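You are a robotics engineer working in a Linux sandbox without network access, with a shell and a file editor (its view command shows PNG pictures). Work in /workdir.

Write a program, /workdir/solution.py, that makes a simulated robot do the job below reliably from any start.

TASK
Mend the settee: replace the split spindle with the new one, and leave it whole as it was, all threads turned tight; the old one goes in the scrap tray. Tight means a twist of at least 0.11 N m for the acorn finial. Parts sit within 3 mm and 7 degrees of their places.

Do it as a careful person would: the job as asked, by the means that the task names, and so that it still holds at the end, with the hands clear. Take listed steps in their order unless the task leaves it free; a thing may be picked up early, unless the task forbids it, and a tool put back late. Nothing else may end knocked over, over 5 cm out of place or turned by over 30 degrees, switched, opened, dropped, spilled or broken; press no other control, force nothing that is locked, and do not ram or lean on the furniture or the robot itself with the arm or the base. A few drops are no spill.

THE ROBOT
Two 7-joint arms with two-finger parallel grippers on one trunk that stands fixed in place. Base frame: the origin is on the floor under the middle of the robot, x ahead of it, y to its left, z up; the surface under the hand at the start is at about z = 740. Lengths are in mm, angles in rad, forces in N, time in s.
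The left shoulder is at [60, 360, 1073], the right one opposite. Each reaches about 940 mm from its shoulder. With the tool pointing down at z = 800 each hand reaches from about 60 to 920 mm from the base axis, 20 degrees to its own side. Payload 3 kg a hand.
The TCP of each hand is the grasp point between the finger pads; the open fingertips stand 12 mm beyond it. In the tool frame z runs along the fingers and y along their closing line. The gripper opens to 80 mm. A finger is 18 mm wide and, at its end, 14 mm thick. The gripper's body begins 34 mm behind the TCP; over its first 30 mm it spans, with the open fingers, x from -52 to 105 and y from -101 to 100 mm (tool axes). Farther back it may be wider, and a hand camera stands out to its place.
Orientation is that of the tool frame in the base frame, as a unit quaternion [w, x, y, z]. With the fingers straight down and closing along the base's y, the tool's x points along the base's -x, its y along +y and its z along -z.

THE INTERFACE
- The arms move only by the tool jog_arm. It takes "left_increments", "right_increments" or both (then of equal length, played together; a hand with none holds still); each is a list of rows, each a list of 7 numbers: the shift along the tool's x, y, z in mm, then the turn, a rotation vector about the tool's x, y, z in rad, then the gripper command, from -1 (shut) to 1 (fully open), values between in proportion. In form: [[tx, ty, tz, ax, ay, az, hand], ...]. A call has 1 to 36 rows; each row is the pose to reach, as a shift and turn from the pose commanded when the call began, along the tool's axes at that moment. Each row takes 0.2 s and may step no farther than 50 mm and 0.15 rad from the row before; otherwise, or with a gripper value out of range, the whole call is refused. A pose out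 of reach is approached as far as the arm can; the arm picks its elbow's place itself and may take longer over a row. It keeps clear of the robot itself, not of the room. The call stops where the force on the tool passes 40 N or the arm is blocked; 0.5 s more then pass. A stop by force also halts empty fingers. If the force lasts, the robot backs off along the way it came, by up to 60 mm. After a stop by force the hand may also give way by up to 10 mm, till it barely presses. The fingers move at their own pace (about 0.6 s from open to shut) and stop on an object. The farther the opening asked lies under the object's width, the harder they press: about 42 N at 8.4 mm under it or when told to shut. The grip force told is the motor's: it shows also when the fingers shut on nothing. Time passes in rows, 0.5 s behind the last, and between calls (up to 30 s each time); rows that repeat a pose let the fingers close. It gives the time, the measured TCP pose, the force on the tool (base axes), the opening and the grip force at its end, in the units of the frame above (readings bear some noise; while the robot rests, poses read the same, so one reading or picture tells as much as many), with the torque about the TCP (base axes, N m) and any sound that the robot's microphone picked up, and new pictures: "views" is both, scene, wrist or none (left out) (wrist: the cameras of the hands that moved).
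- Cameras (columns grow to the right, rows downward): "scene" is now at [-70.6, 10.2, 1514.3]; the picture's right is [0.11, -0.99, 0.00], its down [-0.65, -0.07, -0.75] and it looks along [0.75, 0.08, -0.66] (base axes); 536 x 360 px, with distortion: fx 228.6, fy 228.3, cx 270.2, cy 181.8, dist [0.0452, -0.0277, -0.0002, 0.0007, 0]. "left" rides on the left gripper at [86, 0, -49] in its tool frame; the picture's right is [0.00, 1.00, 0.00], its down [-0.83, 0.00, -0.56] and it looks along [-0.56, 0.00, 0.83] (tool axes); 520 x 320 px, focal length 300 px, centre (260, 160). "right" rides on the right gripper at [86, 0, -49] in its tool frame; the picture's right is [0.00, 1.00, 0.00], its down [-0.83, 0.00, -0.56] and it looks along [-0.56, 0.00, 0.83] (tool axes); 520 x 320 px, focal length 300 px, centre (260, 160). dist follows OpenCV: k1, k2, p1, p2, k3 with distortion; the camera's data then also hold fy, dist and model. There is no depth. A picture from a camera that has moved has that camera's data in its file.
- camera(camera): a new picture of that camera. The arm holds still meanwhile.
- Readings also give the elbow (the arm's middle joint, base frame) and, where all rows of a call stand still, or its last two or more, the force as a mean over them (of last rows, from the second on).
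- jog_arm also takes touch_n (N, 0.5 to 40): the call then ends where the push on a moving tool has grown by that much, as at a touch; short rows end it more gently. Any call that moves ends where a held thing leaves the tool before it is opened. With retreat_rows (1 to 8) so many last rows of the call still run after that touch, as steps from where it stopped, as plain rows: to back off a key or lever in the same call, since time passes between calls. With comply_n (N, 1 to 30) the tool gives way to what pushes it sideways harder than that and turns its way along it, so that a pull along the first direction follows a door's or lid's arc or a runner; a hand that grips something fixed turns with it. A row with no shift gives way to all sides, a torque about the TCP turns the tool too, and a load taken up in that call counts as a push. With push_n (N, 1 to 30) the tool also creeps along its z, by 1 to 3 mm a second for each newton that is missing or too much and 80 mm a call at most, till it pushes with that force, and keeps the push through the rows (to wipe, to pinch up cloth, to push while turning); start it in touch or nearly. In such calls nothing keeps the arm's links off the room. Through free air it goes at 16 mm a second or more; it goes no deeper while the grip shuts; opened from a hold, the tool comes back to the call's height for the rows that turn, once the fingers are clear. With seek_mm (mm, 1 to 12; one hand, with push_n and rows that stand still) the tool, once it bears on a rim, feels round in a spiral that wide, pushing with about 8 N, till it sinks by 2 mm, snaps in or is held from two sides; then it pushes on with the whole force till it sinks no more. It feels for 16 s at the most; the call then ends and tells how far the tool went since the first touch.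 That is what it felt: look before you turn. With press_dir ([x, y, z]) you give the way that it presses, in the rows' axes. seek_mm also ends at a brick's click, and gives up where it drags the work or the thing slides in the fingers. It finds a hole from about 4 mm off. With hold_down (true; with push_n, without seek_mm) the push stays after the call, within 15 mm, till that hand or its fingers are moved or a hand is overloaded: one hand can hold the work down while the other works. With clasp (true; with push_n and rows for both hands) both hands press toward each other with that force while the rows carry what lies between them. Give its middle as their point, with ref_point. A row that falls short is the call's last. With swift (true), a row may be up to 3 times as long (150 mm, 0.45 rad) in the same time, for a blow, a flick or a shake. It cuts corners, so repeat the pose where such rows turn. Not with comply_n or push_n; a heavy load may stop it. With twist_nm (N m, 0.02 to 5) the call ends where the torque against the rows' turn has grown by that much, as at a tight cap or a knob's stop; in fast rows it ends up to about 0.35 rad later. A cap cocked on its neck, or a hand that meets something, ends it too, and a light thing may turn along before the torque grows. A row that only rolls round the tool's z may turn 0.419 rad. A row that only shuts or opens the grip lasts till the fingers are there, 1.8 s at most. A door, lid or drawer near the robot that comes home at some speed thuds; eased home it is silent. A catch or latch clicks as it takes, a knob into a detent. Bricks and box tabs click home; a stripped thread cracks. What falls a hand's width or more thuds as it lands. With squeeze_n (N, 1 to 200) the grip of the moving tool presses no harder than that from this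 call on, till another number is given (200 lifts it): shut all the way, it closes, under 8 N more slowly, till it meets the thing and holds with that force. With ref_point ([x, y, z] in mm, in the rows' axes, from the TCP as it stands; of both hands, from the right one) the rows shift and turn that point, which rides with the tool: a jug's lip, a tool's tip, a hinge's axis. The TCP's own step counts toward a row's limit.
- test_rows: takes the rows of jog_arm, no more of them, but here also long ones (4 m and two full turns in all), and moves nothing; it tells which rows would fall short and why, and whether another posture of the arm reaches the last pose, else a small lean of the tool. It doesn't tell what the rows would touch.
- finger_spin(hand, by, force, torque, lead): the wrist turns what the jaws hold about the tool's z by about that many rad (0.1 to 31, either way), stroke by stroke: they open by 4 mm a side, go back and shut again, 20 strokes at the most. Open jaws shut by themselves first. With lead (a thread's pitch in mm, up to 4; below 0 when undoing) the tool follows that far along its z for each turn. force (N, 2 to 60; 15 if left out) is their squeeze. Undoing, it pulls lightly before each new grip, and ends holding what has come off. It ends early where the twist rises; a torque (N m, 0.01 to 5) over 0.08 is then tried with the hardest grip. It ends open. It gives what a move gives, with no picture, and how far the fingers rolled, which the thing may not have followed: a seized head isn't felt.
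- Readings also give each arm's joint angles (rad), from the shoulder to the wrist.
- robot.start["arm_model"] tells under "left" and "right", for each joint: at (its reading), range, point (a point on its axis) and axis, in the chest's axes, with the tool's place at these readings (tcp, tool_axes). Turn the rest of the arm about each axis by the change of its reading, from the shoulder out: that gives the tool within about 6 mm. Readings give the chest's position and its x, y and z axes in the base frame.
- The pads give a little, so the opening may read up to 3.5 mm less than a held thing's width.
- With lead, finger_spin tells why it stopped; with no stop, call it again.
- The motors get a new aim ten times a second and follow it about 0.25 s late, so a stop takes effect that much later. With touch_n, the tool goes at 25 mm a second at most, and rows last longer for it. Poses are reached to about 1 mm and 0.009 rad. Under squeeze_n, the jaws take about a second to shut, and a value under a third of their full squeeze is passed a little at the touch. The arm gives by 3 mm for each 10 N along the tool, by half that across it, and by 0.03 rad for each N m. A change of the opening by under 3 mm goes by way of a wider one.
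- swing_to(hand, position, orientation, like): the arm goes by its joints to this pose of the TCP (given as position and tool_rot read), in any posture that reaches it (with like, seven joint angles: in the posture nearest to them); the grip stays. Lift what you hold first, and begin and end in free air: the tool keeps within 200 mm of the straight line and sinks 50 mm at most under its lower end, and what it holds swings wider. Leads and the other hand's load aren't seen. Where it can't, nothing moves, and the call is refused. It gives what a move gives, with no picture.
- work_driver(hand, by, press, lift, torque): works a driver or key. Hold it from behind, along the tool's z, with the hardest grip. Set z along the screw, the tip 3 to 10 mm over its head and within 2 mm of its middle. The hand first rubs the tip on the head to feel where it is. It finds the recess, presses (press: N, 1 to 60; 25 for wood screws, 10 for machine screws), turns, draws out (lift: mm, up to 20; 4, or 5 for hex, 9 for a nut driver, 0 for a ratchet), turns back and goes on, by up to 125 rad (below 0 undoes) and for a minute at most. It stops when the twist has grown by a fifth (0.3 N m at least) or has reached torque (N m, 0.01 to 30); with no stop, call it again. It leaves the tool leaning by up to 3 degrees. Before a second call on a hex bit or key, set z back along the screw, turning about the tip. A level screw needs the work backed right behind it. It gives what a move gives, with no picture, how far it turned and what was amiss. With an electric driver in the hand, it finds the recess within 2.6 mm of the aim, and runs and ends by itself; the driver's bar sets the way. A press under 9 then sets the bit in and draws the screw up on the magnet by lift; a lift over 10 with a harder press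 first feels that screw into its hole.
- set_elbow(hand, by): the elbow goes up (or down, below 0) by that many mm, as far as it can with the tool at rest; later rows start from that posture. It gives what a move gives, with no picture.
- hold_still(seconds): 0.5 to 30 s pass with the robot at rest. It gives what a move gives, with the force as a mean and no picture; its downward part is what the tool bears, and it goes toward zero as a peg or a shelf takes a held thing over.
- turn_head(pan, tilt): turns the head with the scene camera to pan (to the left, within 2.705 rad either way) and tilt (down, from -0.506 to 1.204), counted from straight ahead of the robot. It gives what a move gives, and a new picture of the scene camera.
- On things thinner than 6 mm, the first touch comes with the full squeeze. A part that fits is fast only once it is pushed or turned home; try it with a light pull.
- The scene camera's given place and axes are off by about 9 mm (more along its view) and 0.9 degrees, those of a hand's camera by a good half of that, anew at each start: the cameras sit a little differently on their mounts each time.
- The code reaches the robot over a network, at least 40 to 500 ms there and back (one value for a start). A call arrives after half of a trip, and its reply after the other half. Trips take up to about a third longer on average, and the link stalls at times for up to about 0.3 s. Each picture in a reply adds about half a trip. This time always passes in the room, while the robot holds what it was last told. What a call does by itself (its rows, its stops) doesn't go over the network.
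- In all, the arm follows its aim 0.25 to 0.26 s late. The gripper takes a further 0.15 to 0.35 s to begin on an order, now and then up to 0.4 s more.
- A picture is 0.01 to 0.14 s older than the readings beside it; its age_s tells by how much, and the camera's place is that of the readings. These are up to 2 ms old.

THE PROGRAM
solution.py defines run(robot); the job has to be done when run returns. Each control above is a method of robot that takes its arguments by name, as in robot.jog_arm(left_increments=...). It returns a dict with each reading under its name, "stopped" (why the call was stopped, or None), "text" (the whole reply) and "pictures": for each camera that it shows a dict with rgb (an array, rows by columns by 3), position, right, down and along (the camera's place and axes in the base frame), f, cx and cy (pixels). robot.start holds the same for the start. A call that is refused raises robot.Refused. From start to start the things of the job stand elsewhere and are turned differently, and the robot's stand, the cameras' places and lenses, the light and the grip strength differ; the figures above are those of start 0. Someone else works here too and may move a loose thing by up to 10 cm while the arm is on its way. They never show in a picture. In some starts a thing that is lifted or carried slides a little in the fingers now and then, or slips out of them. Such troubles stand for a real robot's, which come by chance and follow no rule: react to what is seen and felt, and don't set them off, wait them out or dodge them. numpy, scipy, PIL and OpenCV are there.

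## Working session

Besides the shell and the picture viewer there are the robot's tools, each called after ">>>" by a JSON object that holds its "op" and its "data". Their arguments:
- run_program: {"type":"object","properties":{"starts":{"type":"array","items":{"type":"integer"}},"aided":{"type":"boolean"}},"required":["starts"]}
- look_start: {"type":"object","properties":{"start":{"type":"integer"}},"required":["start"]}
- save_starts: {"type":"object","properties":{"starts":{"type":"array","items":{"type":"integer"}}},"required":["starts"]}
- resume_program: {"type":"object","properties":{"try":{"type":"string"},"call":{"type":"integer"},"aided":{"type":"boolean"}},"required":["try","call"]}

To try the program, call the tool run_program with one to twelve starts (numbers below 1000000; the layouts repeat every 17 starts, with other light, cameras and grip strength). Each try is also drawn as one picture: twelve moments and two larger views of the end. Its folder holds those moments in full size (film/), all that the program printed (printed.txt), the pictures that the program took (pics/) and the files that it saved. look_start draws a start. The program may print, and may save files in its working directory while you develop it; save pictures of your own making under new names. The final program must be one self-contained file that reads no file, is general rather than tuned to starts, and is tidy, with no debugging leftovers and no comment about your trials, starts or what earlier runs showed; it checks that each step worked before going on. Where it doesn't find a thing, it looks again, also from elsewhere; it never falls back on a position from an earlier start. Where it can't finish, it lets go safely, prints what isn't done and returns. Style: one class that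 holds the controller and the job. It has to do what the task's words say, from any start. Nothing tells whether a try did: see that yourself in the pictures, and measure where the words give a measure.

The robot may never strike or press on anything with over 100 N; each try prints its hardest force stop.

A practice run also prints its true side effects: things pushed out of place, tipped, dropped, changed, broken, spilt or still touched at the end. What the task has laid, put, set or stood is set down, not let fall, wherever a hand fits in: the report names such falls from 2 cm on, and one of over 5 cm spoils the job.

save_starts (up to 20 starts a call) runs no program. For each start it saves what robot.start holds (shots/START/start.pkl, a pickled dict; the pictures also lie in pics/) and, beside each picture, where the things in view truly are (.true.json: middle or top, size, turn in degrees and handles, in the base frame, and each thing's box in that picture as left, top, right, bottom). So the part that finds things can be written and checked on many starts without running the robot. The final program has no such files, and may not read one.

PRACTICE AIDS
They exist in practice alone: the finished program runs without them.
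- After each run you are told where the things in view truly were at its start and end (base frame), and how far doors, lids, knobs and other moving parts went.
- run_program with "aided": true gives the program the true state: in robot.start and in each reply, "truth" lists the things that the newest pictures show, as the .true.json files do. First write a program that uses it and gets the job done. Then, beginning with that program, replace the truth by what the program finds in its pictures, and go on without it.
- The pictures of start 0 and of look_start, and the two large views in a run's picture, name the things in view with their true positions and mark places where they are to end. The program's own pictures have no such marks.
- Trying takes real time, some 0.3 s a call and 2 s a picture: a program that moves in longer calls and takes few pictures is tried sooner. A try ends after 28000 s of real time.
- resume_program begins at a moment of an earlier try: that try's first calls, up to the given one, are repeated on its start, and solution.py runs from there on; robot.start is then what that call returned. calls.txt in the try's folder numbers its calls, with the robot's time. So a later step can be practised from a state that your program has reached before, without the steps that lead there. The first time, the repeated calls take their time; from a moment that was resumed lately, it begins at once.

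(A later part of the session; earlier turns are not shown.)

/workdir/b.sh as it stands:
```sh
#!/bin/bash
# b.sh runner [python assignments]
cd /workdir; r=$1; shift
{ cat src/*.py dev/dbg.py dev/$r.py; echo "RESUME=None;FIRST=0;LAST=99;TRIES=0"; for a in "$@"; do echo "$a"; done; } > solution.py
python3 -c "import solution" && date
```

```bash
cd /workdir && cat src/f_control.py
```

```text
# ---------------------------------------------------------------------------- the job

TABLE = 740.0
HOMES = {hand: tool_at((400, -500 * sign, 1160), 0.85 * sign) for hand, sign in SIDES.items()}
HOVER = 60          # the hand waits this far from a grasp while it takes its last look
CLUTTER = 40        # the height allowed for things on the table that are not in the model
BERTH = 28          # the room kept around everything while travelling
REACH = 775         # from the shoulder, with the fingers straight down over a finial
WOUND = 2.55        # the wrist rolls this far to either side in a stroke
TIGHT = 0.135       # N m, with a margin over the twist that the finials need
LOAD = 1.8          # N, far more than a loose part weighs and about half of the settee
ATTEMPTS = 8        # at each step
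SWUNG = 0.9         # the arm rest stands aside by this angle
BYPASS = np.array([(*(corner * (SEAT_HALF + margin)), height)       # ways round the settee
                   for corner in lattice([-1, 0, 1], [-1, 0, 1]) if corner.any()
                   for margin, height in ((60, 285), (90, 205), (150, 145))])

# Spreads: how far a thing may be from where it is thought to be (shifts, then turns).
SLID = (6, 6, 0, 0, 0, 0.04)
RISEN = (0, 0, 3, 0, 0, 0)
HINGED = (0.5, 0.5, 2, 0.05, 0.02, 0.1)
LEANING = (0.5, 0.5, 0, 0.02, 0.02, 0)
GRIPPED = (1.5, 1, 1.5, 0, 0.03, 0)
MOUNT = (4, 4, 4, 0.01, 0.01, 0.01)


class Mender:
    """The controller of both arms, a model of the things on the table, and the job."""

    def __init__(self, robot):
        self.robot, self.now = robot, robot.start
        self.arms = robot.start["arm_model"]
        self.aims = {hand: self.tool(hand) for hand in HANDS}
        self.grips = {hand: 1.0 for hand in HANDS}
        self.hand = "right"         # the one that is at work
        self.holder = None          # the other one, while it holds the settee down
        self.table = TABLE
        self.poses = {}             # of each known thing on its parent, and of the cameras' mounts
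        self.parents = {}           # for each known thing: "settee", a hand, or None for the table
        self.sign = 0               # the side of the split spindle
        self.arm_rest = self.bobbin = self.finial = self.far_finial = self.socket = None
        self.first_place = None     # where the settee belongs
        self.failures = 0           # of the step under way; each makes the choices more varied
        self.chance = np.random.default_rng(0)
        self.sheet = []             # the instruction sheet behind the work, as an obstacle
        self.clutter = {}           # for each loose part, the places of unknown things near it
        self.bumps = []             # grasps on the way to which the hand met something

    # ------------------------------------------------------------------------ moving

    def call(self, control, **arguments):
        self.now = getattr(self.robot, control)(**arguments)
        return self.now["stopped"]

    def tool(self, hand):
        w, x, y, z = self.now[f"{hand}_tool_rot"]
        return frame(self.now[f"{hand}_position"], Rotation.from_quat([x, y, z, w]).as_matrix())

    def opening(self, hand):
        return self.now[f"{hand}_opening"]

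    def chest(self):
        return frame(self.now["chest position"], np.transpose(self.now["chest axes"]))

    def from_shoulder(self, hand, point):
        return point - apply(self.chest(), self.arms[hand]["point"][0])

    def solve(self, hand, poses):
        return inverse(self.arms[hand], inv(self.chest()) @ np.reshape(poses, (-1, 4, 4)))

    def play(self, rows, **options):
        """Run rows of the working hand; False if they were stopped or fell short."""
        hand = self.hand
        stopped = self.call("jog_arm", **{f"{hand}_increments": np.array(rows).tolist()}, **options)
        arrived = not stopped and "out of reach" not in self.now["text"]
        self.aims[hand] = self.aims[hand] @ nudge(rows[-1][:6]) if arrived else self.tool(hand)
        self.grips[hand] = rows[-1][6]
        return arrived

    def glide(self, *poses, step=30, **options):
        """Move the tool in straight lines through the poses; False if it was stopped."""
        path = [self.aims[self.hand]]
        for pose in poses:
            start, move = path[-1], change(path[-1], pose)
            count = int(max(norm(move[:3]), norm(move[3:]) * 250) / step) + 1
            path += [start @ nudge(move * k / count) for k in range(1, count + 1)]
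        return all(self.play([[*change(self.aims[self.hand], pose), self.grips[self.hand]]
                              for pose in path[first:first + 36]], **options)
                   for first in range(1, len(path), 36))

    def settle(self, pose):
        """Move to a pose, and work off what the arm falls short by."""
        for _ in range(4):
            if not self.glide(pose, step=15):
                raise RuntimeError("the hand was stopped on its way")
            error = change(pose, self.tool(self.hand))
            if norm(error[:3]) < 0.6 and norm(error[3:]) < 0.006:
                return
            self.aims[self.hand] = pose @ nudge(0.6 * error)

    def grip(self, opening):
        self.play([[0, 0, 0, 0, 0, 0, opening / 40 - 1]])

    def weigh(self):
        """The load that the tool bears, as the mean of several readings."""
        loads = []
        for _ in range(6):
            self.call("hold_still", seconds=0.8)
            loads.append(-self.now[f"{self.hand}_wrist_force"][2])
        return np.mean(loads)

    def wrist(self):
        """How far the wrist is rolled about the tool's z, from the middle of its range."""
        model = self.arms[self.hand]
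        sense = np.sign(np.dot(model["axis"][6], model["tool_axes"][2]))
        return sense * (self.now[f"{self.hand}_joint angles"][6] - np.mean(model["range"][6]))

    def roll(self, angle, lead=PITCH, **options):
        """Turn the shut fingers clockwise, following a thread; False if that was stopped."""
        return self.play(rolls(angle, lead, -1), **options)

    def regrip(self, wrist):
        """Loosen the fingers round a finial, wind the wrist to an angle, and shut them again."""
        rows = [[0, 0, 0, 0, 0, 0, 0]] + rolls(wrist - self.wrist(), 0, 0)
        if not self.play(rows + [[*rows[-1][:6], -1]]) or not 23 < self.opening(self.hand) < 30:
            raise RuntimeError("the fingers did not close on the finial")

    def room(self, hand, q, balls, obstacles):
        """The tool poses at some joint angles, and the gap of each ball of the hand and forearm."""
        points, axes, tools = forward(self.arms[hand], q)
        forearm = np.hstack([np.linspace(points[:, 3], points[:, 5], 5, axis=1),
                             points[:, 5:6] + axes[:, 5:6] * [[-78], [78]]])
        forearm, tools = apply(self.chest(), forearm), self.chest() @ tools
        centres = balls[:, :3] @ tools[:, :3, :3].transpose(0, 2, 1) + tools[:, None, :3, 3]
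        radii = np.append(balls[:, 3], FOREARM_RADII)
        return tools, gaps(np.hstack([centres, forearm]), radii, obstacles)

    def rate(self, hand, options, opening, costs, without=(), clutter=0, least=1.5, switch=0.2):
        """The costs of options, each a run of tool poses; infinite where the hand can't follow."""
        options = np.array(options)
        count, length = options.shape[:2]
        q, ease = self.solve(hand, options)
        ease = ease.reshape(count, length).min(1)
        smooth = (np.abs(np.diff(q.reshape(count, length, 7), axis=1)) < 1.3).all((1, 2))
        able = (ease > 0.12) & smooth
        effort = np.full(count, np.inf)
        if able.any():
            gap = self.room(hand, q[np.repeat(able, length)], hand_balls(opening),
                            self.obstacles(hand, without, clutter))[1].reshape(able.sum(), -1)
            tight = (np.clip(1 - gap / (least + 20), 0, 1) ** 3).sum(1) / length
            strain = np.clip(1 - ease[able] / 0.6, 0, 1) ** 2
            effort[able] = np.where(gap.min(1) > least, tight + 3 * strain, np.inf)
        across = np.maximum(SIDES[hand] * options[:, -1, 1, 3] - 100, 0) / 150
        return (costs + effort + across + switch * (hand != self.hand)
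                + 0.4 * self.failures * self.chance.random(count))

    def choose(self, options, opening, costs=0.0, hands=None, **limits):
        """Put the hand to work that has the cheapest option, and give that option's number."""
        hands = hands or self.free_hands()
        totals = np.array([self.rate(hand, options, opening, costs, **limits) for hand in hands])
        if not np.isfinite(totals).any():
            raise RuntimeError("no hand can get there")
        which, number = np.unravel_index(totals.argmin(), totals.shape)
        self.use(hands[which])
        return number

    def waypoints(self, goal):
        """The tool's pose, a goal, and poses that the journey between them may pass through."""
        ends, settee = [self.tool(self.hand), goal], self.poses.get("settee", np.eye(4))
        poses = ends + [tool_at((480, -150 * SIDES[self.hand], 1170), 0)]
        for end in ends:
            away = [end[:3, 3] - settee[:3, 3], -self.from_shoulder(self.hand, end[:3, 3])]
            slants = unit(unit(np.multiply(away, (1, 1, 0))) + UP)
            poses += [frame(distance * way) @ end for distance in (50, 130, 250)
                      for way in (UP, -end[:3, 2], *slants)]
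        if not self.held():
            return poses + [HOMES[self.hand]]
        places = apply(settee, BYPASS)
        return poses + [frame(place, end[:3, :3]) for end in ends for place in places]

    def carry_costs(self, starts, ends):
        """The risk in carrying a part between places: far, high and over the settee are worse."""
        way = apply(inv(self.where("settee")), np.linspace(starts, ends, 20))
        over = (np.abs(way[..., :2]) < SEAT_HALF + 28).all(-1)
        return norm(ends - starts, axis=-1) / 200 * (way[..., 2] / 150 + 8 * over).mean(0)

    def route(self, goal):
        """Joint angles and tool poses to swing through, clear of everything, up to a goal."""
        hand, poses = self.hand, np.array(self.waypoints(goal))
        held = [piece._replace(pose=inv(poses[0]) @ piece.pose)
                for piece in self.pieces(self.held())]
        balls = np.vstack([hand_balls(self.opening(hand)), balls_of(held)])
        obstacles = self.obstacles(hand, self.held(), CLUTTER)
        q, ease = self.solve(hand, poses)
        if ease[1] < 0:
            raise RuntimeError("the place is out of reach")
        q[0] = self.now[f"{hand}_joint angles"]
        margins = self.room(hand, q, balls, obstacles)[1].min(1) - 2
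        usable = (ease > 0.1) & (margins > min(*margins[:2], BERTH))
        usable[:2] = True
        poses, q, needs = poses[usable], q[usable], np.minimum(margins[usable], BERTH)
        needs[2:] = BERTH

        @lru_cache(None)
        def leg(a, b):
            way = np.linspace(q[a], q[b], int(np.abs(q[a] - q[b]).max() / 0.05) + 8)
            tools, gap = self.room(hand, way, balls, obstacles)
            return tools[:, :3, 3], gap.min(1)

        def passable(widening, berth, a, b):
            path, gap = leg(a, b)
            need = np.minimum(needs[a] + widening * norm(path - path[0], axis=1),
                              needs[b] + widening * norm(path - path[-1], axis=1))
            bulge = norm(path - np.linspace(path[0], path[-1], len(path)), axis=1).max()
            return ((gap >= np.minimum(need, berth)).all() and bulge < 180
                    and path[:, 2].min() > path[[0, -1], 2].min() - 35)

        places = poses[:, :3, 3]
        costs = norm(q[:, None] - q, axis=2) + norm(places[:, None] - places, axis=2) / 200 + 1
        if held:
            costs += self.carry_costs(places[:, None], places)
        for widening, berth in ((0.08, BERTH), (0.025, BERTH), (0, BERTH), (0, BERTH / 2)):
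            way = cheapest_way(costs, partial(passable, widening, berth))
            if way:
                return [(q[k], poses[k]) for k in way[1:]]
        raise RuntimeError("there is no free way for the arm")

    def go(self, goal):
        """Travel to a pose in free air."""
        if (np.abs(change(self.tool(self.hand), goal)) > (1, 1, 1, 0.01, 0.01, 0.01)).any():
            for q, pose in self.route(goal):
                if not self.swing_to(q, pose):
                    raise RuntimeError(self.now["stopped"] or "the hand fell short")

    def swing_to(self, q, pose):
        """Go to a pose by the joints, or else by rows along the same way; False if stopped."""
        x, y, z, w = Rotation.from_matrix(pose[:3, :3]).as_quat().tolist()
        try:
            stopped = self.call("swing_to", hand=self.hand, position=pose[:3, 3].tolist(),
                                orientation=[w, x, y, z], like=q.tolist())
        except self.robot.Refused:
            way = np.linspace(self.now[f"{self.hand}_joint angles"], q, 12)[1:-1]
            return self.glide(*self.chest() @ forward(self.arms[self.hand], way)[2], pose)
        self.aims[self.hand] = self.tool(self.hand)
        return not stopped

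    def free_hands(self):
        return [self.hand] if self.holder or self.held() else HANDS

    def use(self, hand):
        """Change over to a hand, if the other one is free to go home."""
        if hand != self.hand and hand in self.free_hands():
            self.go(HOMES[self.hand])
            self.hand = hand

    # ------------------------------------------------------------------------ the model

    def base_of(self, parent, poses):
        return self.tool(parent) if parent in HANDS else poses.get(parent, np.eye(4))

    def where(self, name, poses=None):
        poses = poses or self.poses
        return self.base_of(self.parents[name], poses) @ poses[name]

    def note(self, name, pose, parent=None):
        """Record a thing's pose (base frame), and what it moves with."""
        self.poses[name], self.parents[name] = inv(self.base_of(parent, self.poses)) @ pose, parent

    def held(self):
        return [name for name, parent in self.parents.items() if parent == self.hand]

    def fitted(self):
        return ["settee"] + [name for name, parent in self.parents.items() if parent == "settee"]

    def pieces(self, names, poses=None):
        places = {name: self.where(name, poses) for name in names}
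        return [Piece(name, shape, paint, place @ offset) for name, place in places.items()
                for shape, paint, offset in PARTS[name]]

    def others(self, names, poses=None):
        return self.pieces([name for name in self.parents if name not in names], poses)

    def obstacles(self, hand, without=(), clutter=0):
        """The known things, the table, the trunk, the other hand and the unknown room around."""
        wide, tall = (-3000, 3000), (0, self.table + 255)
        blocks = [TRUNK, plank(wide, wide, (0, self.table + clutter) if self.parents else tall)]
        if self.parents:
            corners = vertices(self.others([]))
            low, high = corners.min(0), corners.max(0)
            blocks.append(plank((high[0] + (160 if self.sheet else 75), 3000), wide, tall))
            for margin, heights in ((200, (0, self.table + 110)), (400, tall)):
                blocks += [plank(wide, (high[1] + margin, 3000), heights),
                           plank(wide, (-3000, low[1] - margin), heights)]
        other = self.tool(other_hand(hand)) if hand == self.hand else HOMES[self.hand]
        return (self.others(without) + self.sheet + hand_pieces(other)
                + [Piece("room", block, HIDDEN, np.eye(4)) for block in blocks])

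    # ------------------------------------------------------------------------ looking

    def picture(self, camera=None):
        camera = camera or self.hand
        picture, blinds = self.robot.camera(camera=camera)["pictures"][camera], []
        if camera in HANDS:
            span = self.opening(camera) / 2 + np.array([-2, 32])
            blinds = [Piece("finger", plank((-12, 12), side * span, (-45, 14)), HIDDEN,
                            self.tool(camera)) for side in (-1, 1)]
        if self.holder:
            blinds += hand_pieces(self.tool(other_hand(camera)))
        return make_view(f"{camera} camera", picture, blinds)

    def look(self, target, distance, heading, dip):
        """A picture of a point, from as near to the wished viewpoint as the hand gets."""
        tweaks = lattice([0, 0.3, 0.7], [0, -0.4, 0.4, -0.9, 0.9, -1.5, 1.5],
                         [0, -0.2, -0.55, 0.25, 0.55])
        poses = [viewpoint(target, distance * (1 + far), heading + aside,
                           np.clip(dip + down, 0.15, 1.5)) for far, aside, down in tweaks]
        eyes = np.array([apply(pose, CAMERA_AT) for pose in poses])
        hidden = first_hits(eyes, target - eyes, self.others(self.held()))[1] < 0.8
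        costs = np.abs(tweaks) @ (2, 1, 2) + 1.5 * hidden
        self.go(poses[self.choose([[pose] for pose in poses], self.opening(self.hand), costs,
                                  without=self.held(), clutter=CLUTTER, least=BERTH, switch=20)])
        view = self.picture()
        return view._replace(blinds=view.blinds + [piece._replace(paint=HIDDEN)
                                                   for piece in self.pieces(self.held())])

    def look_around(self, target, distance, *angles):
        """Pictures from (heading, dip) pairs, the headings counted from the arm's own bearing."""
        bearing = heading_of(self.from_shoulder(self.hand, target))
        return [self.look(target, distance, bearing + aside, dip) for aside, dip in angles]

    def mounted(self, views, poses=None):
        poses = poses or self.poses
        return [view._replace(pose=view.pose @ poses[view.camera]) for view in views]

    def refit(self, views, spreads, reaches=(14, 7, 4, 2)):
        """Correct the poses of things, or the mounts of cameras, by some views."""
        table = np.array(list(spreads.values()), float)
        absent = [name for name in self.held() if name not in spreads]

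        def corrected(x):
            moves, poses = np.zeros_like(table), dict(self.poses)
            moves[table > 0] = x
            for name, move in zip(spreads, moves):
                T = poses[name]
                poses[name] = (T @ nudge(move) if self.parents.get(name) == "settee"
                               else frame(T[:3, 3] + move[:3], turn(*move[3:]) @ T[:3, :3]))
            return poses

        def build(x):
            poses = corrected(x)
            return self.others(absent, poses), self.mounted(views, poses)

        fit = fit_model(build, table[table > 0], reaches)
        self.poses = corrected(fit.x)
        return fit

    def likeliest(self, name, poses, views, spread):
        """Fit a thing to some views from several poses and keep the best, favouring the first."""
        shares, fitted = [], []
        for pose in poses:
            self.note(name, pose, self.parents[name])
            shares.append(match(self.refit(views, {name: spread}, (10, 5, 2)), name))
            fitted.append(self.poses[name])
        shares[0] += 0.15
        self.poses[name] = fitted[np.argmax(shares)]

    def search(self, views, marks, places, turns, without, count=1):
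        return peaks(self.mounted(views), marks, places, turns,
                     self.others([*without, *self.held()]), count)

    def table_places(self, step):
        places = lattice(np.arange(260, 940, step), np.arange(-520, 520, step), [self.table])
        return places[gaps(places, 0, self.sheet) > 0]

    def overviews(self):
        """Fresh pictures: of the whole table, of parts of it, and of what is under the settee."""
        for hand in sorted(HANDS, key=lambda hand: hand != self.hand):
            self.use(hand)
            self.go(HOMES[self.hand])
        yield [self.picture(camera) for camera in ("scene", *HANDS)]
        for x, y in ((700, 0), (600, -250), (600, 250), (420, 0)):
            self.use("left" if y > 0 else "right")
            yield self.look_around(np.array([x, y, self.table]), 480, (-0.5, 1.1), (0.5, 1.3))
        if self.parents:
            yield [self.look_at_settee((0, 0, 15), 330, aside, 0.35) for aside in (-0.6, 0.6, 1.3)]
```

```bash
cd /workdir && python3 - <<'E'
import cv2, numpy as np
ims=[cv2.imread(f'runs/042_start108/pics/{n}.png') for n in ['276_left','278_left','282_right','295_right','304_right','307_right','311_right','313_right','316_right']]
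ims=[cv2.resize(i,None,fx=1.25,fy=1.25,interpolation=cv2.INTER_CUBIC) for i in ims]
cv2.imwrite('/tmp/m.png',np.vstack([np.hstack(ims[k:k+3]) for k in (0,3,6)]))
E
cat dev/dbg.py dev/r_steps.py dev/r_retry.py; cat lg.sh
```

```text
import pickle, time, traceback, os, sys
np.set_printoptions(precision=1, suppress=True, linewidth=170)
class Proxy:
    def __init__(s, r): s.r = r; s.n = 0; s.start = r.start; s.Refused = r.Refused; s.truth = None; s.pics = 0
    def __getattr__(s, k):
        f = getattr(s.r, k)
        def g(**a):
            s.n += 1
            if k == 'camera': s.pics += 1
            out = f(**a)
            if out.get('truth'): s.truth = out['truth']
            return out
        return g
class Dev(Mender):
    verbose = 1
    def __init__(s, robot):
        s.logf = open('log.txt', 'w'); s.shots = []; s.t0 = time.time()
        super().__init__(Proxy(robot))
    def log(s, *a):
        print(f"#{s.robot.n} t{s.now['time']:.0f} r{(time.time() - s.t0) / 60:.1f}", *a, file=s.logf, flush=True)
    def call(s, control, **a):
        try: st = super().call(control, **a)
        except s.robot.Refused as e: s.log('REFUSED', control, e); raise
        h = s.hand
        if st or 'out of reach' in s.now['text'] or s.verbose > 1 or 'touch_n' in a or control == 'hold_still' or (control == 'jog_arm' and s.opening(h) < 30):
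            s.log(control, h, s.now[h + '_position'], 'F', s.now[h + '_wrist_force'], 'T', s.now[h + '_ft_torque'], 'op', s.opening(h), f'w{s.wrist():.2f}', (st or '').replace('stopped in ', '').replace(' hand): the', '').split(';')[0][:110], [l[:200] for l in s.now['text'].split('\n') if 'out of reach' in l or l.startswith('sound')])
        if control == 'swing_to':
            d = np.abs(np.array(a['like']) - s.now[h + '_joint angles']).max()
            if d > 0.3: s.log('swing posture off', np.round(a['like'], 1), np.round(s.now[h + '_joint angles'], 1))
        return st
    def brief(s, n):
        T = s.poses[n]; r = Rotation.from_matrix(T[:3, :3]).as_rotvec()
        if n in SEATS and s.parents.get(n) == 'settee': return f"{n} d{T[:3, 3] - SEATS[n][:3, 3]} r{np.degrees(r)}"
        return f"{n} {T[:3, 3]} r{np.degrees(r)}"
    def refit(s, views, spreads, *a, **k):
        t = time.time(); f = super().refit(views, spreads, *a, **k)
        if a and a[0] == (10, 5, 2): s.shares.append(f'{match(f, *spreads):.1f}'); return f
        s.log(f'refit {len(views)}v {time.time() - t:.1f}s settee {match(f, "settee", "crest rail"):.2f} |', ' | '.join(f"{s.brief(n)} m{match(f, n):.2f}/{f.expected[n]}" for n in spreads))
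        return f
    def likeliest(s, name, *a):
        s.shares = []; super().likeliest(name, *a); s.log('likeliest', name, ' '.join(s.shares))
    def search(s, views, marks, places, turns, without, count=1):
        t = time.time(); r = super().search(views, marks, places, turns, without, count)
        if len(turns) > 1: s.log(f'search {len(views)}v {marks[0][0]} {time.time() - t:.1f}s', [(round(float(sc), 2), p[:3, 3].round().tolist()) for sc, p in r])
        return r
    def search_part(s, views, name, places, count=1):
        t = time.time(); r = super().search_part(views, name, places, count); out = []
        for sc, p in r:
            if all(norm(p[:3, 3] - o[1]) > 30 for o in out): out.append((round(float(sc), 2), p[:3, 3].round()))
        s.log(f'search_part {len(views)}v {name} {time.time() - t:.1f}s', out[:4]); return r
    def picture(s, camera=None):
        v = super().picture(camera)
        s.shots.append(dict(n=s.robot.n, view=v._replace(rgb=v.rgb.astype(np.uint8), tone=None, cues=None, blinds=[])._asdict(), tool=s.tool(s.hand), hand=s.hand, opening=s.opening(s.hand), poses=dict(s.poses), parents=dict(s.parents), truth=s.robot.truth))
        for n in s.held():
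            for t in s.robot.truth or []:
                if 'centre' in t and n.split()[-1] in t['name'] and np.linalg.norm(t['centre'] - s.where(n)[:3, 3]) < 45 and 'arm' not in n:
                    s.log('TRUE in hand', t['name'], apply(inv(s.tool(s.hand)), t['centre']), 'tilt', t.get('tilt'), 'est', s.poses[n][:3, 3], 'tilt', round(float(np.degrees(np.arccos(abs(s.where(n)[2, 2])))), 1))
        pass
        return v
    def route(s, goal):
        t = time.time(); r = super().route(goal)
        if len(r) > 1 or time.time() - t > 1: s.log(f'route {len(r)} legs {time.time() - t:.1f}s')
        return r
    def crowding(s, name, poses, opening):
        t = time.time(); c = super().crowding(name, poses, opening); s.log(f'crowding {name} {len(s.clutter.get(name, ()))}p {time.time() - t:.1f}s', dict(Counter(c.tolist()))); return c
    def reach_for(s, name, grasp, opening):
        if grasp is not None and s.parents[name] is None:
            T = s.where(name) @ grasp; s.log('grasp', name, s.hand, T[:3, 3], 'closing', round(float(np.degrees(heading_of(T[:3, 1])))), 'z', T[:3, 2].round(2).tolist(), 'op', round(float(opening)))
        super().reach_for(name, grasp, opening)
    def blueness(s, v, n):
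        b = super().blueness(v, n); s.log('blueness', n, round(float(b), 2)); return b
    KEYS = 'aims grips hand holder table poses parents sign arm_rest bobbin finial far_finial socket first_place clutter bumps'.split()
    def attempt(s, text, step):
        def run():
            try: step()
            except Exception as e: s.log('TROUBLE:', repr(e), [f.name for f in traceback.extract_tb(e.__traceback__)][1:]); raise
        ok = super().attempt(text, step if step in (s.survey, s.withdraw, s.stand_down) else run); s.save(text + ('' if ok else ' FAILED')); pickle.dump(s.shots, open('shots.pkl', 'wb')); return ok
    def withdraw(s):
        s.save('TROUBLE'); super().withdraw()
    def save(s, tag):
        pickle.dump({'sheet': [p.pose for p in s.sheet], **{k: getattr(s, k) for k in s.KEYS}}, open(f'state_{s.robot.n}.pkl', 'wb')); s.log('=====', tag, 'state saved')
    def load(s, path):
        s.__dict__.update(pickle.load(open(path, 'rb'))); s.sheet = [Piece('sheet', SHEET, HIDDEN, p) for p in s.sheet]; s.robot.n = int(path.split('_')[-1][:-4]); s.aims = {h: s.tool(h) for h in HANDS}
    def finish(s):
        pickle.dump(s.shots, open('shots.pkl', 'wb')); print('calls', s.robot.n, 'pics', s.robot.pics, 'time', s.now['time'])
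def run(robot):
    m = Dev(robot)
    global ATTEMPTS
    if TRIES: ATTEMPTS = TRIES
    try:
        if RESUME: m.load(RESUME)
        steps = m.steps()[FIRST:LAST]; m.steps = lambda: steps
        if LAST < 12:
            for st in steps:
                if not m.attempt(*st): break
        else: m.mend()
    except Exception: print(traceback.format_exc()[-900:]); m.log(traceback.format_exc()[-300:])
    m.finish()
def run(robot):
    m = Dev(robot)
    try:
        m.load(RESUME); steps = m.steps()[FIRST:LAST]; text, step = steps[0]
        def first():
            if not m.failures: raise RuntimeError('x')
            step()
        steps[0] = (text, first); m.steps = lambda: steps; m.mend()
    except Exception: print(traceback.format_exc()[-900:]); m.log(traceback.format_exc()[-300:])
    m.finish()
#!/bin/bash
# lg.sh run_dir from to [width]
awk -v a=$2 -v b=$3 '{n=substr($1,2)+0; if (n>=a && n<=b) print}' runs/$1/log.txt | sed -e 's/jog_arm //; s/ \[\]$//; s/force on the tool changed by as much as was asked/TOUCH/; s/  */ /g; s/\[ /[/g; s/ \]/]/g; s/, / /g; s/ r\[0\. 0\. 0\.\]//g' | cut -c1-${4:-200}
```

View /tmp/m.png

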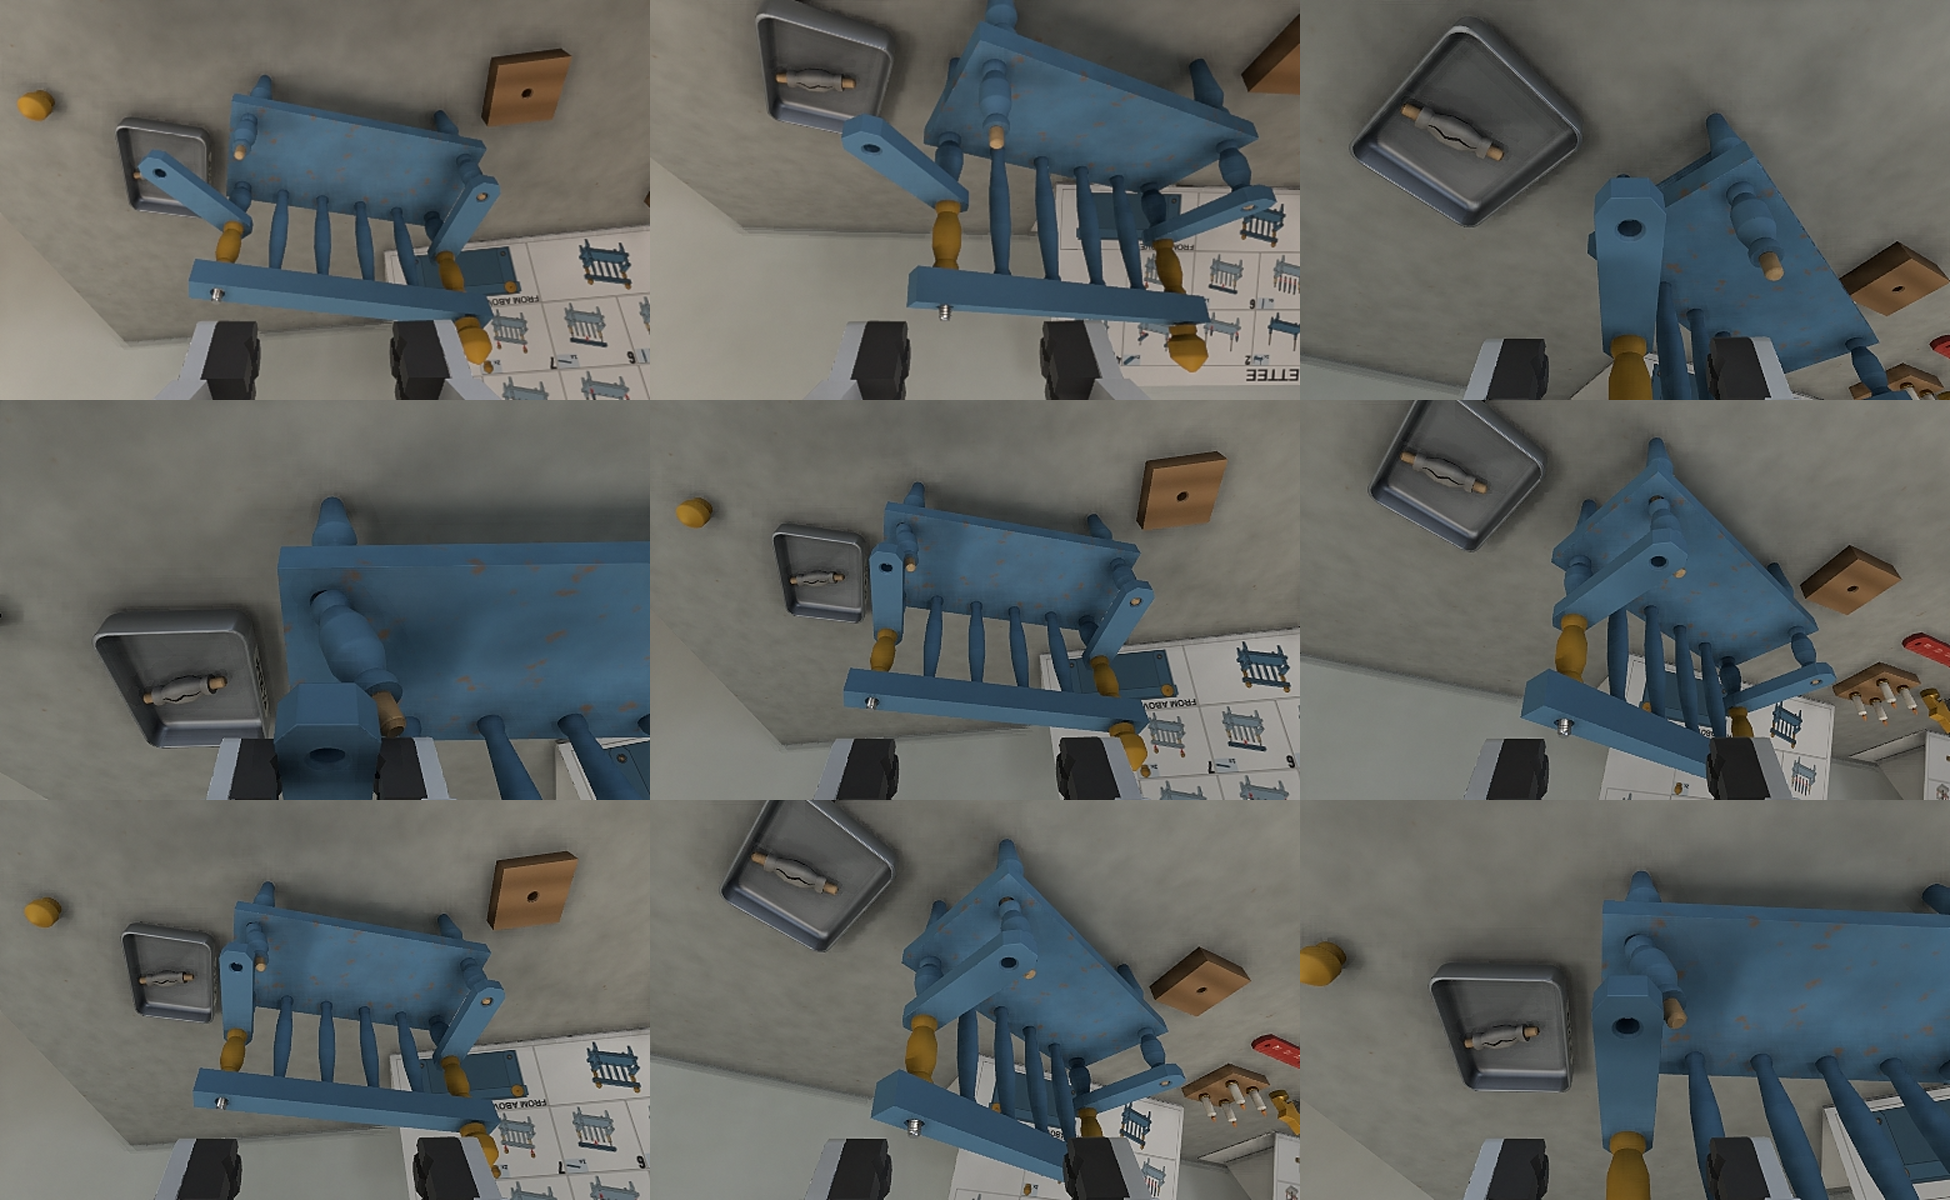

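```bash
cd /workdir && python3 - <<'E'
import cv2, numpy as np
def crop(n,x0,y0,w=200,h=200,f=4):
    i=cv2.imread(f'runs/042_start108/pics/{n}.png')[y0:y0+h,x0:x0+w]
    return cv2.resize(i,None,fx=f,fy=f,interpolation=cv2.INTER_CUBIC)
cv2.imwrite('/tmp/m.png',np.vstack([np.hstack([crop('278_left',140,20),crop('282_right',220,110)]),np.hstack([crop('295_right',170,120),crop('316_right',190,70)])]))
E
./b.sh r_steps TRIES=2
```

```text
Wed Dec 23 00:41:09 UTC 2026
```

View /tmp/m.png

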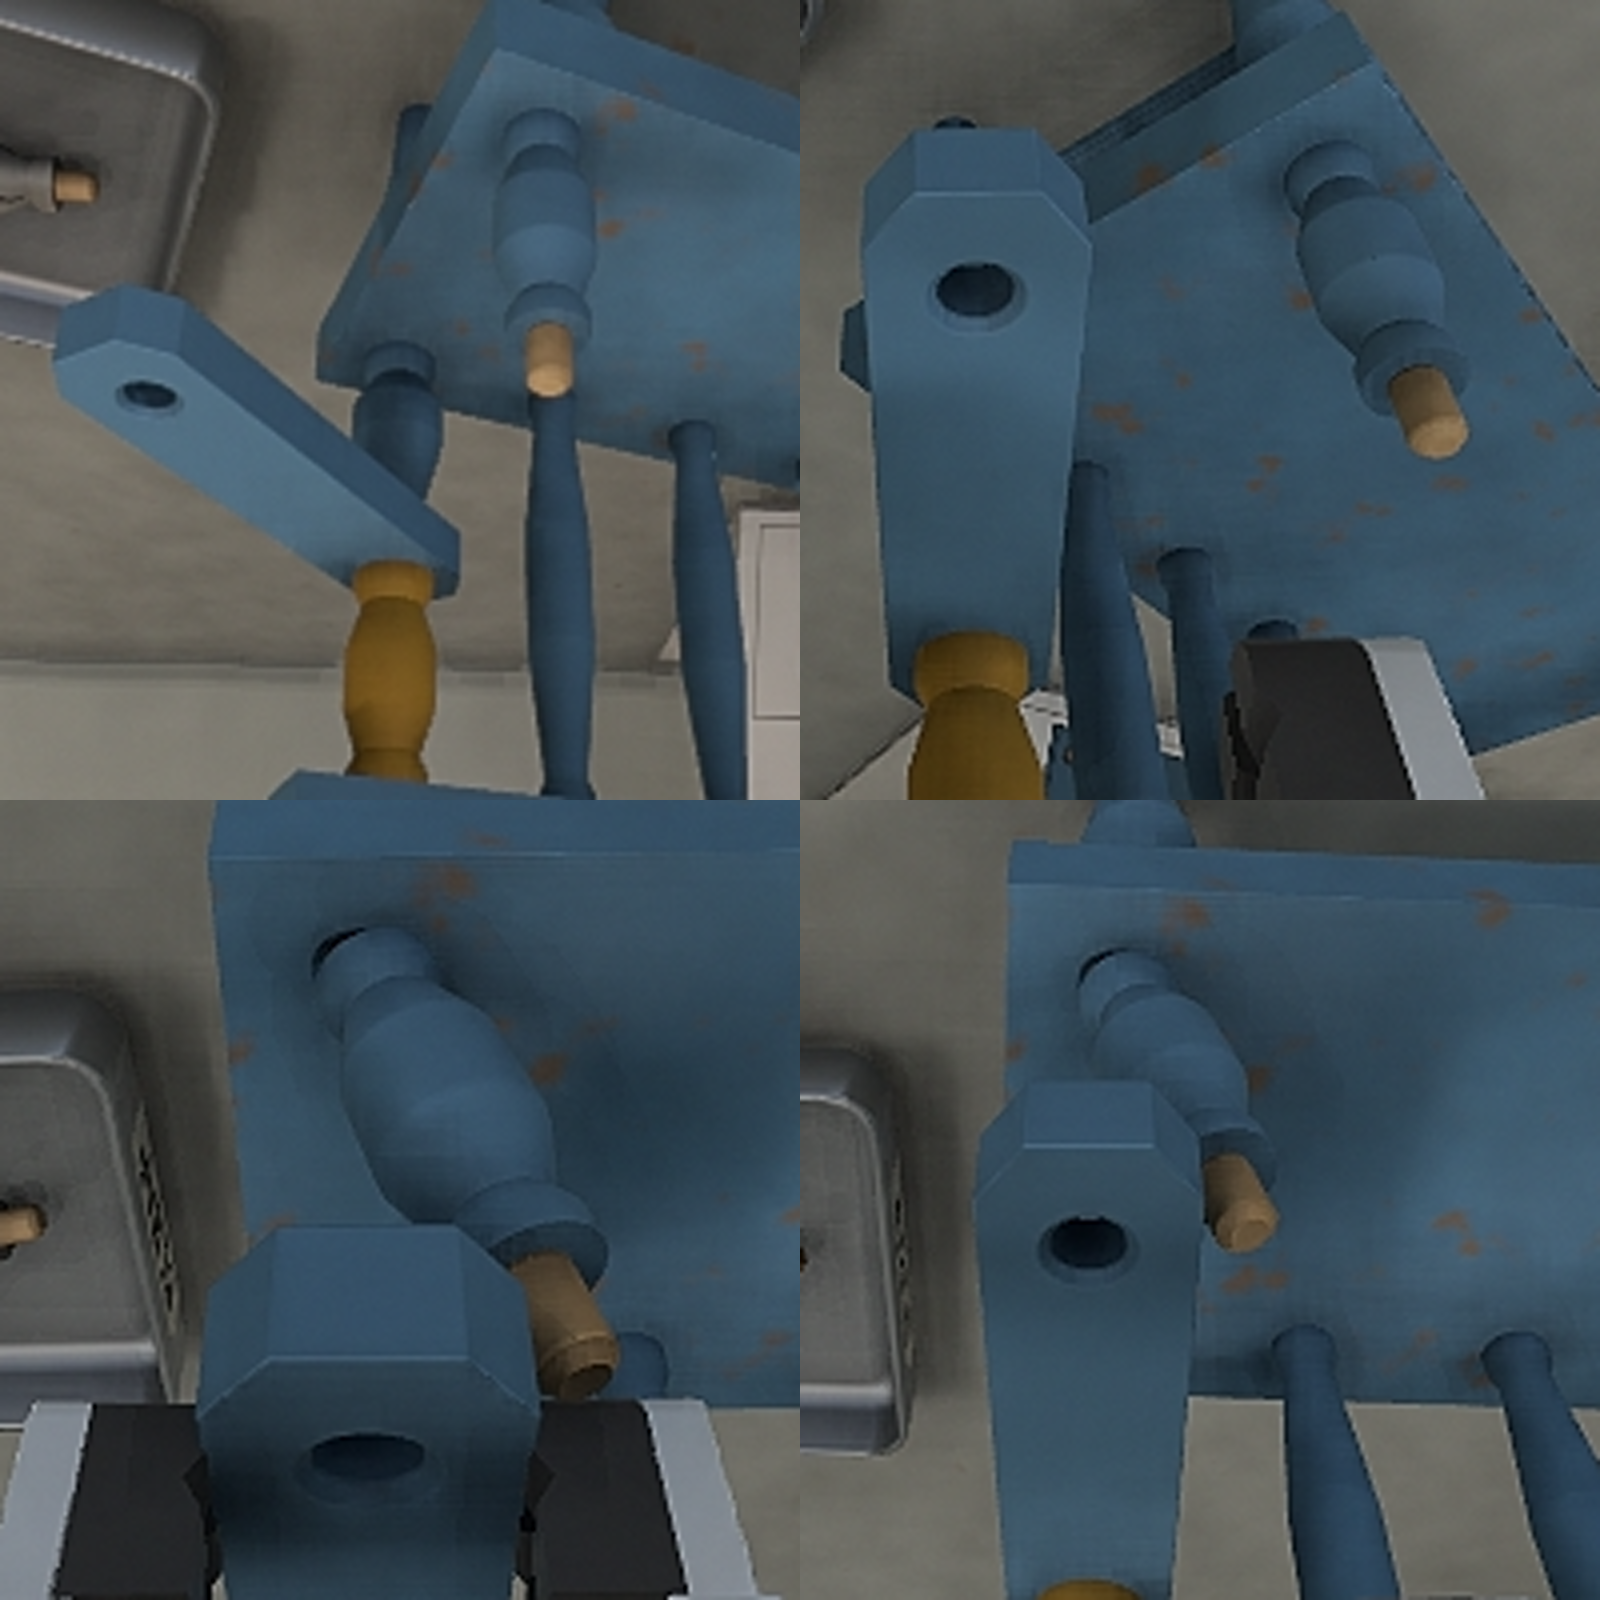

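>>> {"op": "run_program", "data": {"starts": [108], "aided": true}}

```text
start 108: the program ran to its end; ended at 923 s after 418 calls; force stops 0; side effects: none; picture: runs/043_start108/film.png
truly, at the start (base frame, mm): settee seat middle [665.0, -85.0, 851.0], turned -115.0 degrees; long back rod middle [728.0, -45.0, 878.0], turned -115.0 degrees; long back rod middle [710.0, -83.0, 878.0], turned -115.0 degrees; long back rod middle [693.0, -121.0, 878.0], turned -115.0 degrees; long back rod middle [675.0, -159.0, 878.0], turned -115.0 degrees; spindle middle [673.0, 27.0, 847.0], turned -115.0 degrees; spindle middle [520.0, -95.0, 774.0], turned -162.0 degrees; arm rest middle [710.0, 10.0, 876.0], turned -115.0 degrees; post bobbin middle [746.0, -7.0, 907.0], turned -115.0 degrees; arm rest middle [621.0, -181.0, 876.0], turned -115.0 degrees; post bobbin middle [657.0, -197.0, 907.0], turned -115.0 degrees; crest rail middle [701.0, -102.0, 943.0], turned -115.0 degrees; acorn finial middle [746.0, -7.0, 972.0], turned -115.0 degrees; acorn finial middle [657.0, -197.0, 972.0], turned -115.0 degrees; split spindle middle [585.0, -164.0, 847.0], turned -115.0 degrees; doll scrap tray top [682.0, -310.0, 744.0], turned 162.0 degrees
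truly, at the end (base frame, mm): settee seat middle [662.0, -87.0, 851.0], turned -108.0 degrees; long back rod middle [720.0, -40.0, 878.0], turned -108.0 degrees; long back rod middle [707.0, -80.0, 878.0], turned -111.0 degrees; long back rod middle [693.0, -120.0, 878.0], turned -108.0 degrees; long back rod middle [680.0, -160.0, 878.0], turned -108.0 degrees; spindle middle [658.0, 25.0, 847.0], turned -108.0 degrees; spindle middle [591.0, -174.0, 847.0], turned 169.0 degrees; arm rest middle [695.0, 12.0, 876.0], turned -108.0 degrees; post bobbin middle [733.0, 0.0, 907.0], turned -112.0 degrees; arm rest middle [629.0, -186.0, 876.0], turned -108.0 degrees; post bobbin middle [667.0, -199.0, 907.0], turned -102.0 degrees; crest rail middle [700.0, -100.0, 943.0], turned -108.0 degrees; acorn finial middle [733.0, 0.0, 972.0], turned -108.0 degrees; acorn finial middle [667.0, -199.0, 972.0], turned 14.0 degrees; split spindle middle [686.0, -314.0, 754.0], turned 177.0 degrees; doll scrap tray top [682.0, -310.0, 744.0], turned 162.0 degrees
Trying to swing the arm rest aside: the right arm rest slipped out of the fingers
The settee is mended.
calls 418 pics 71 time 922.8
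```

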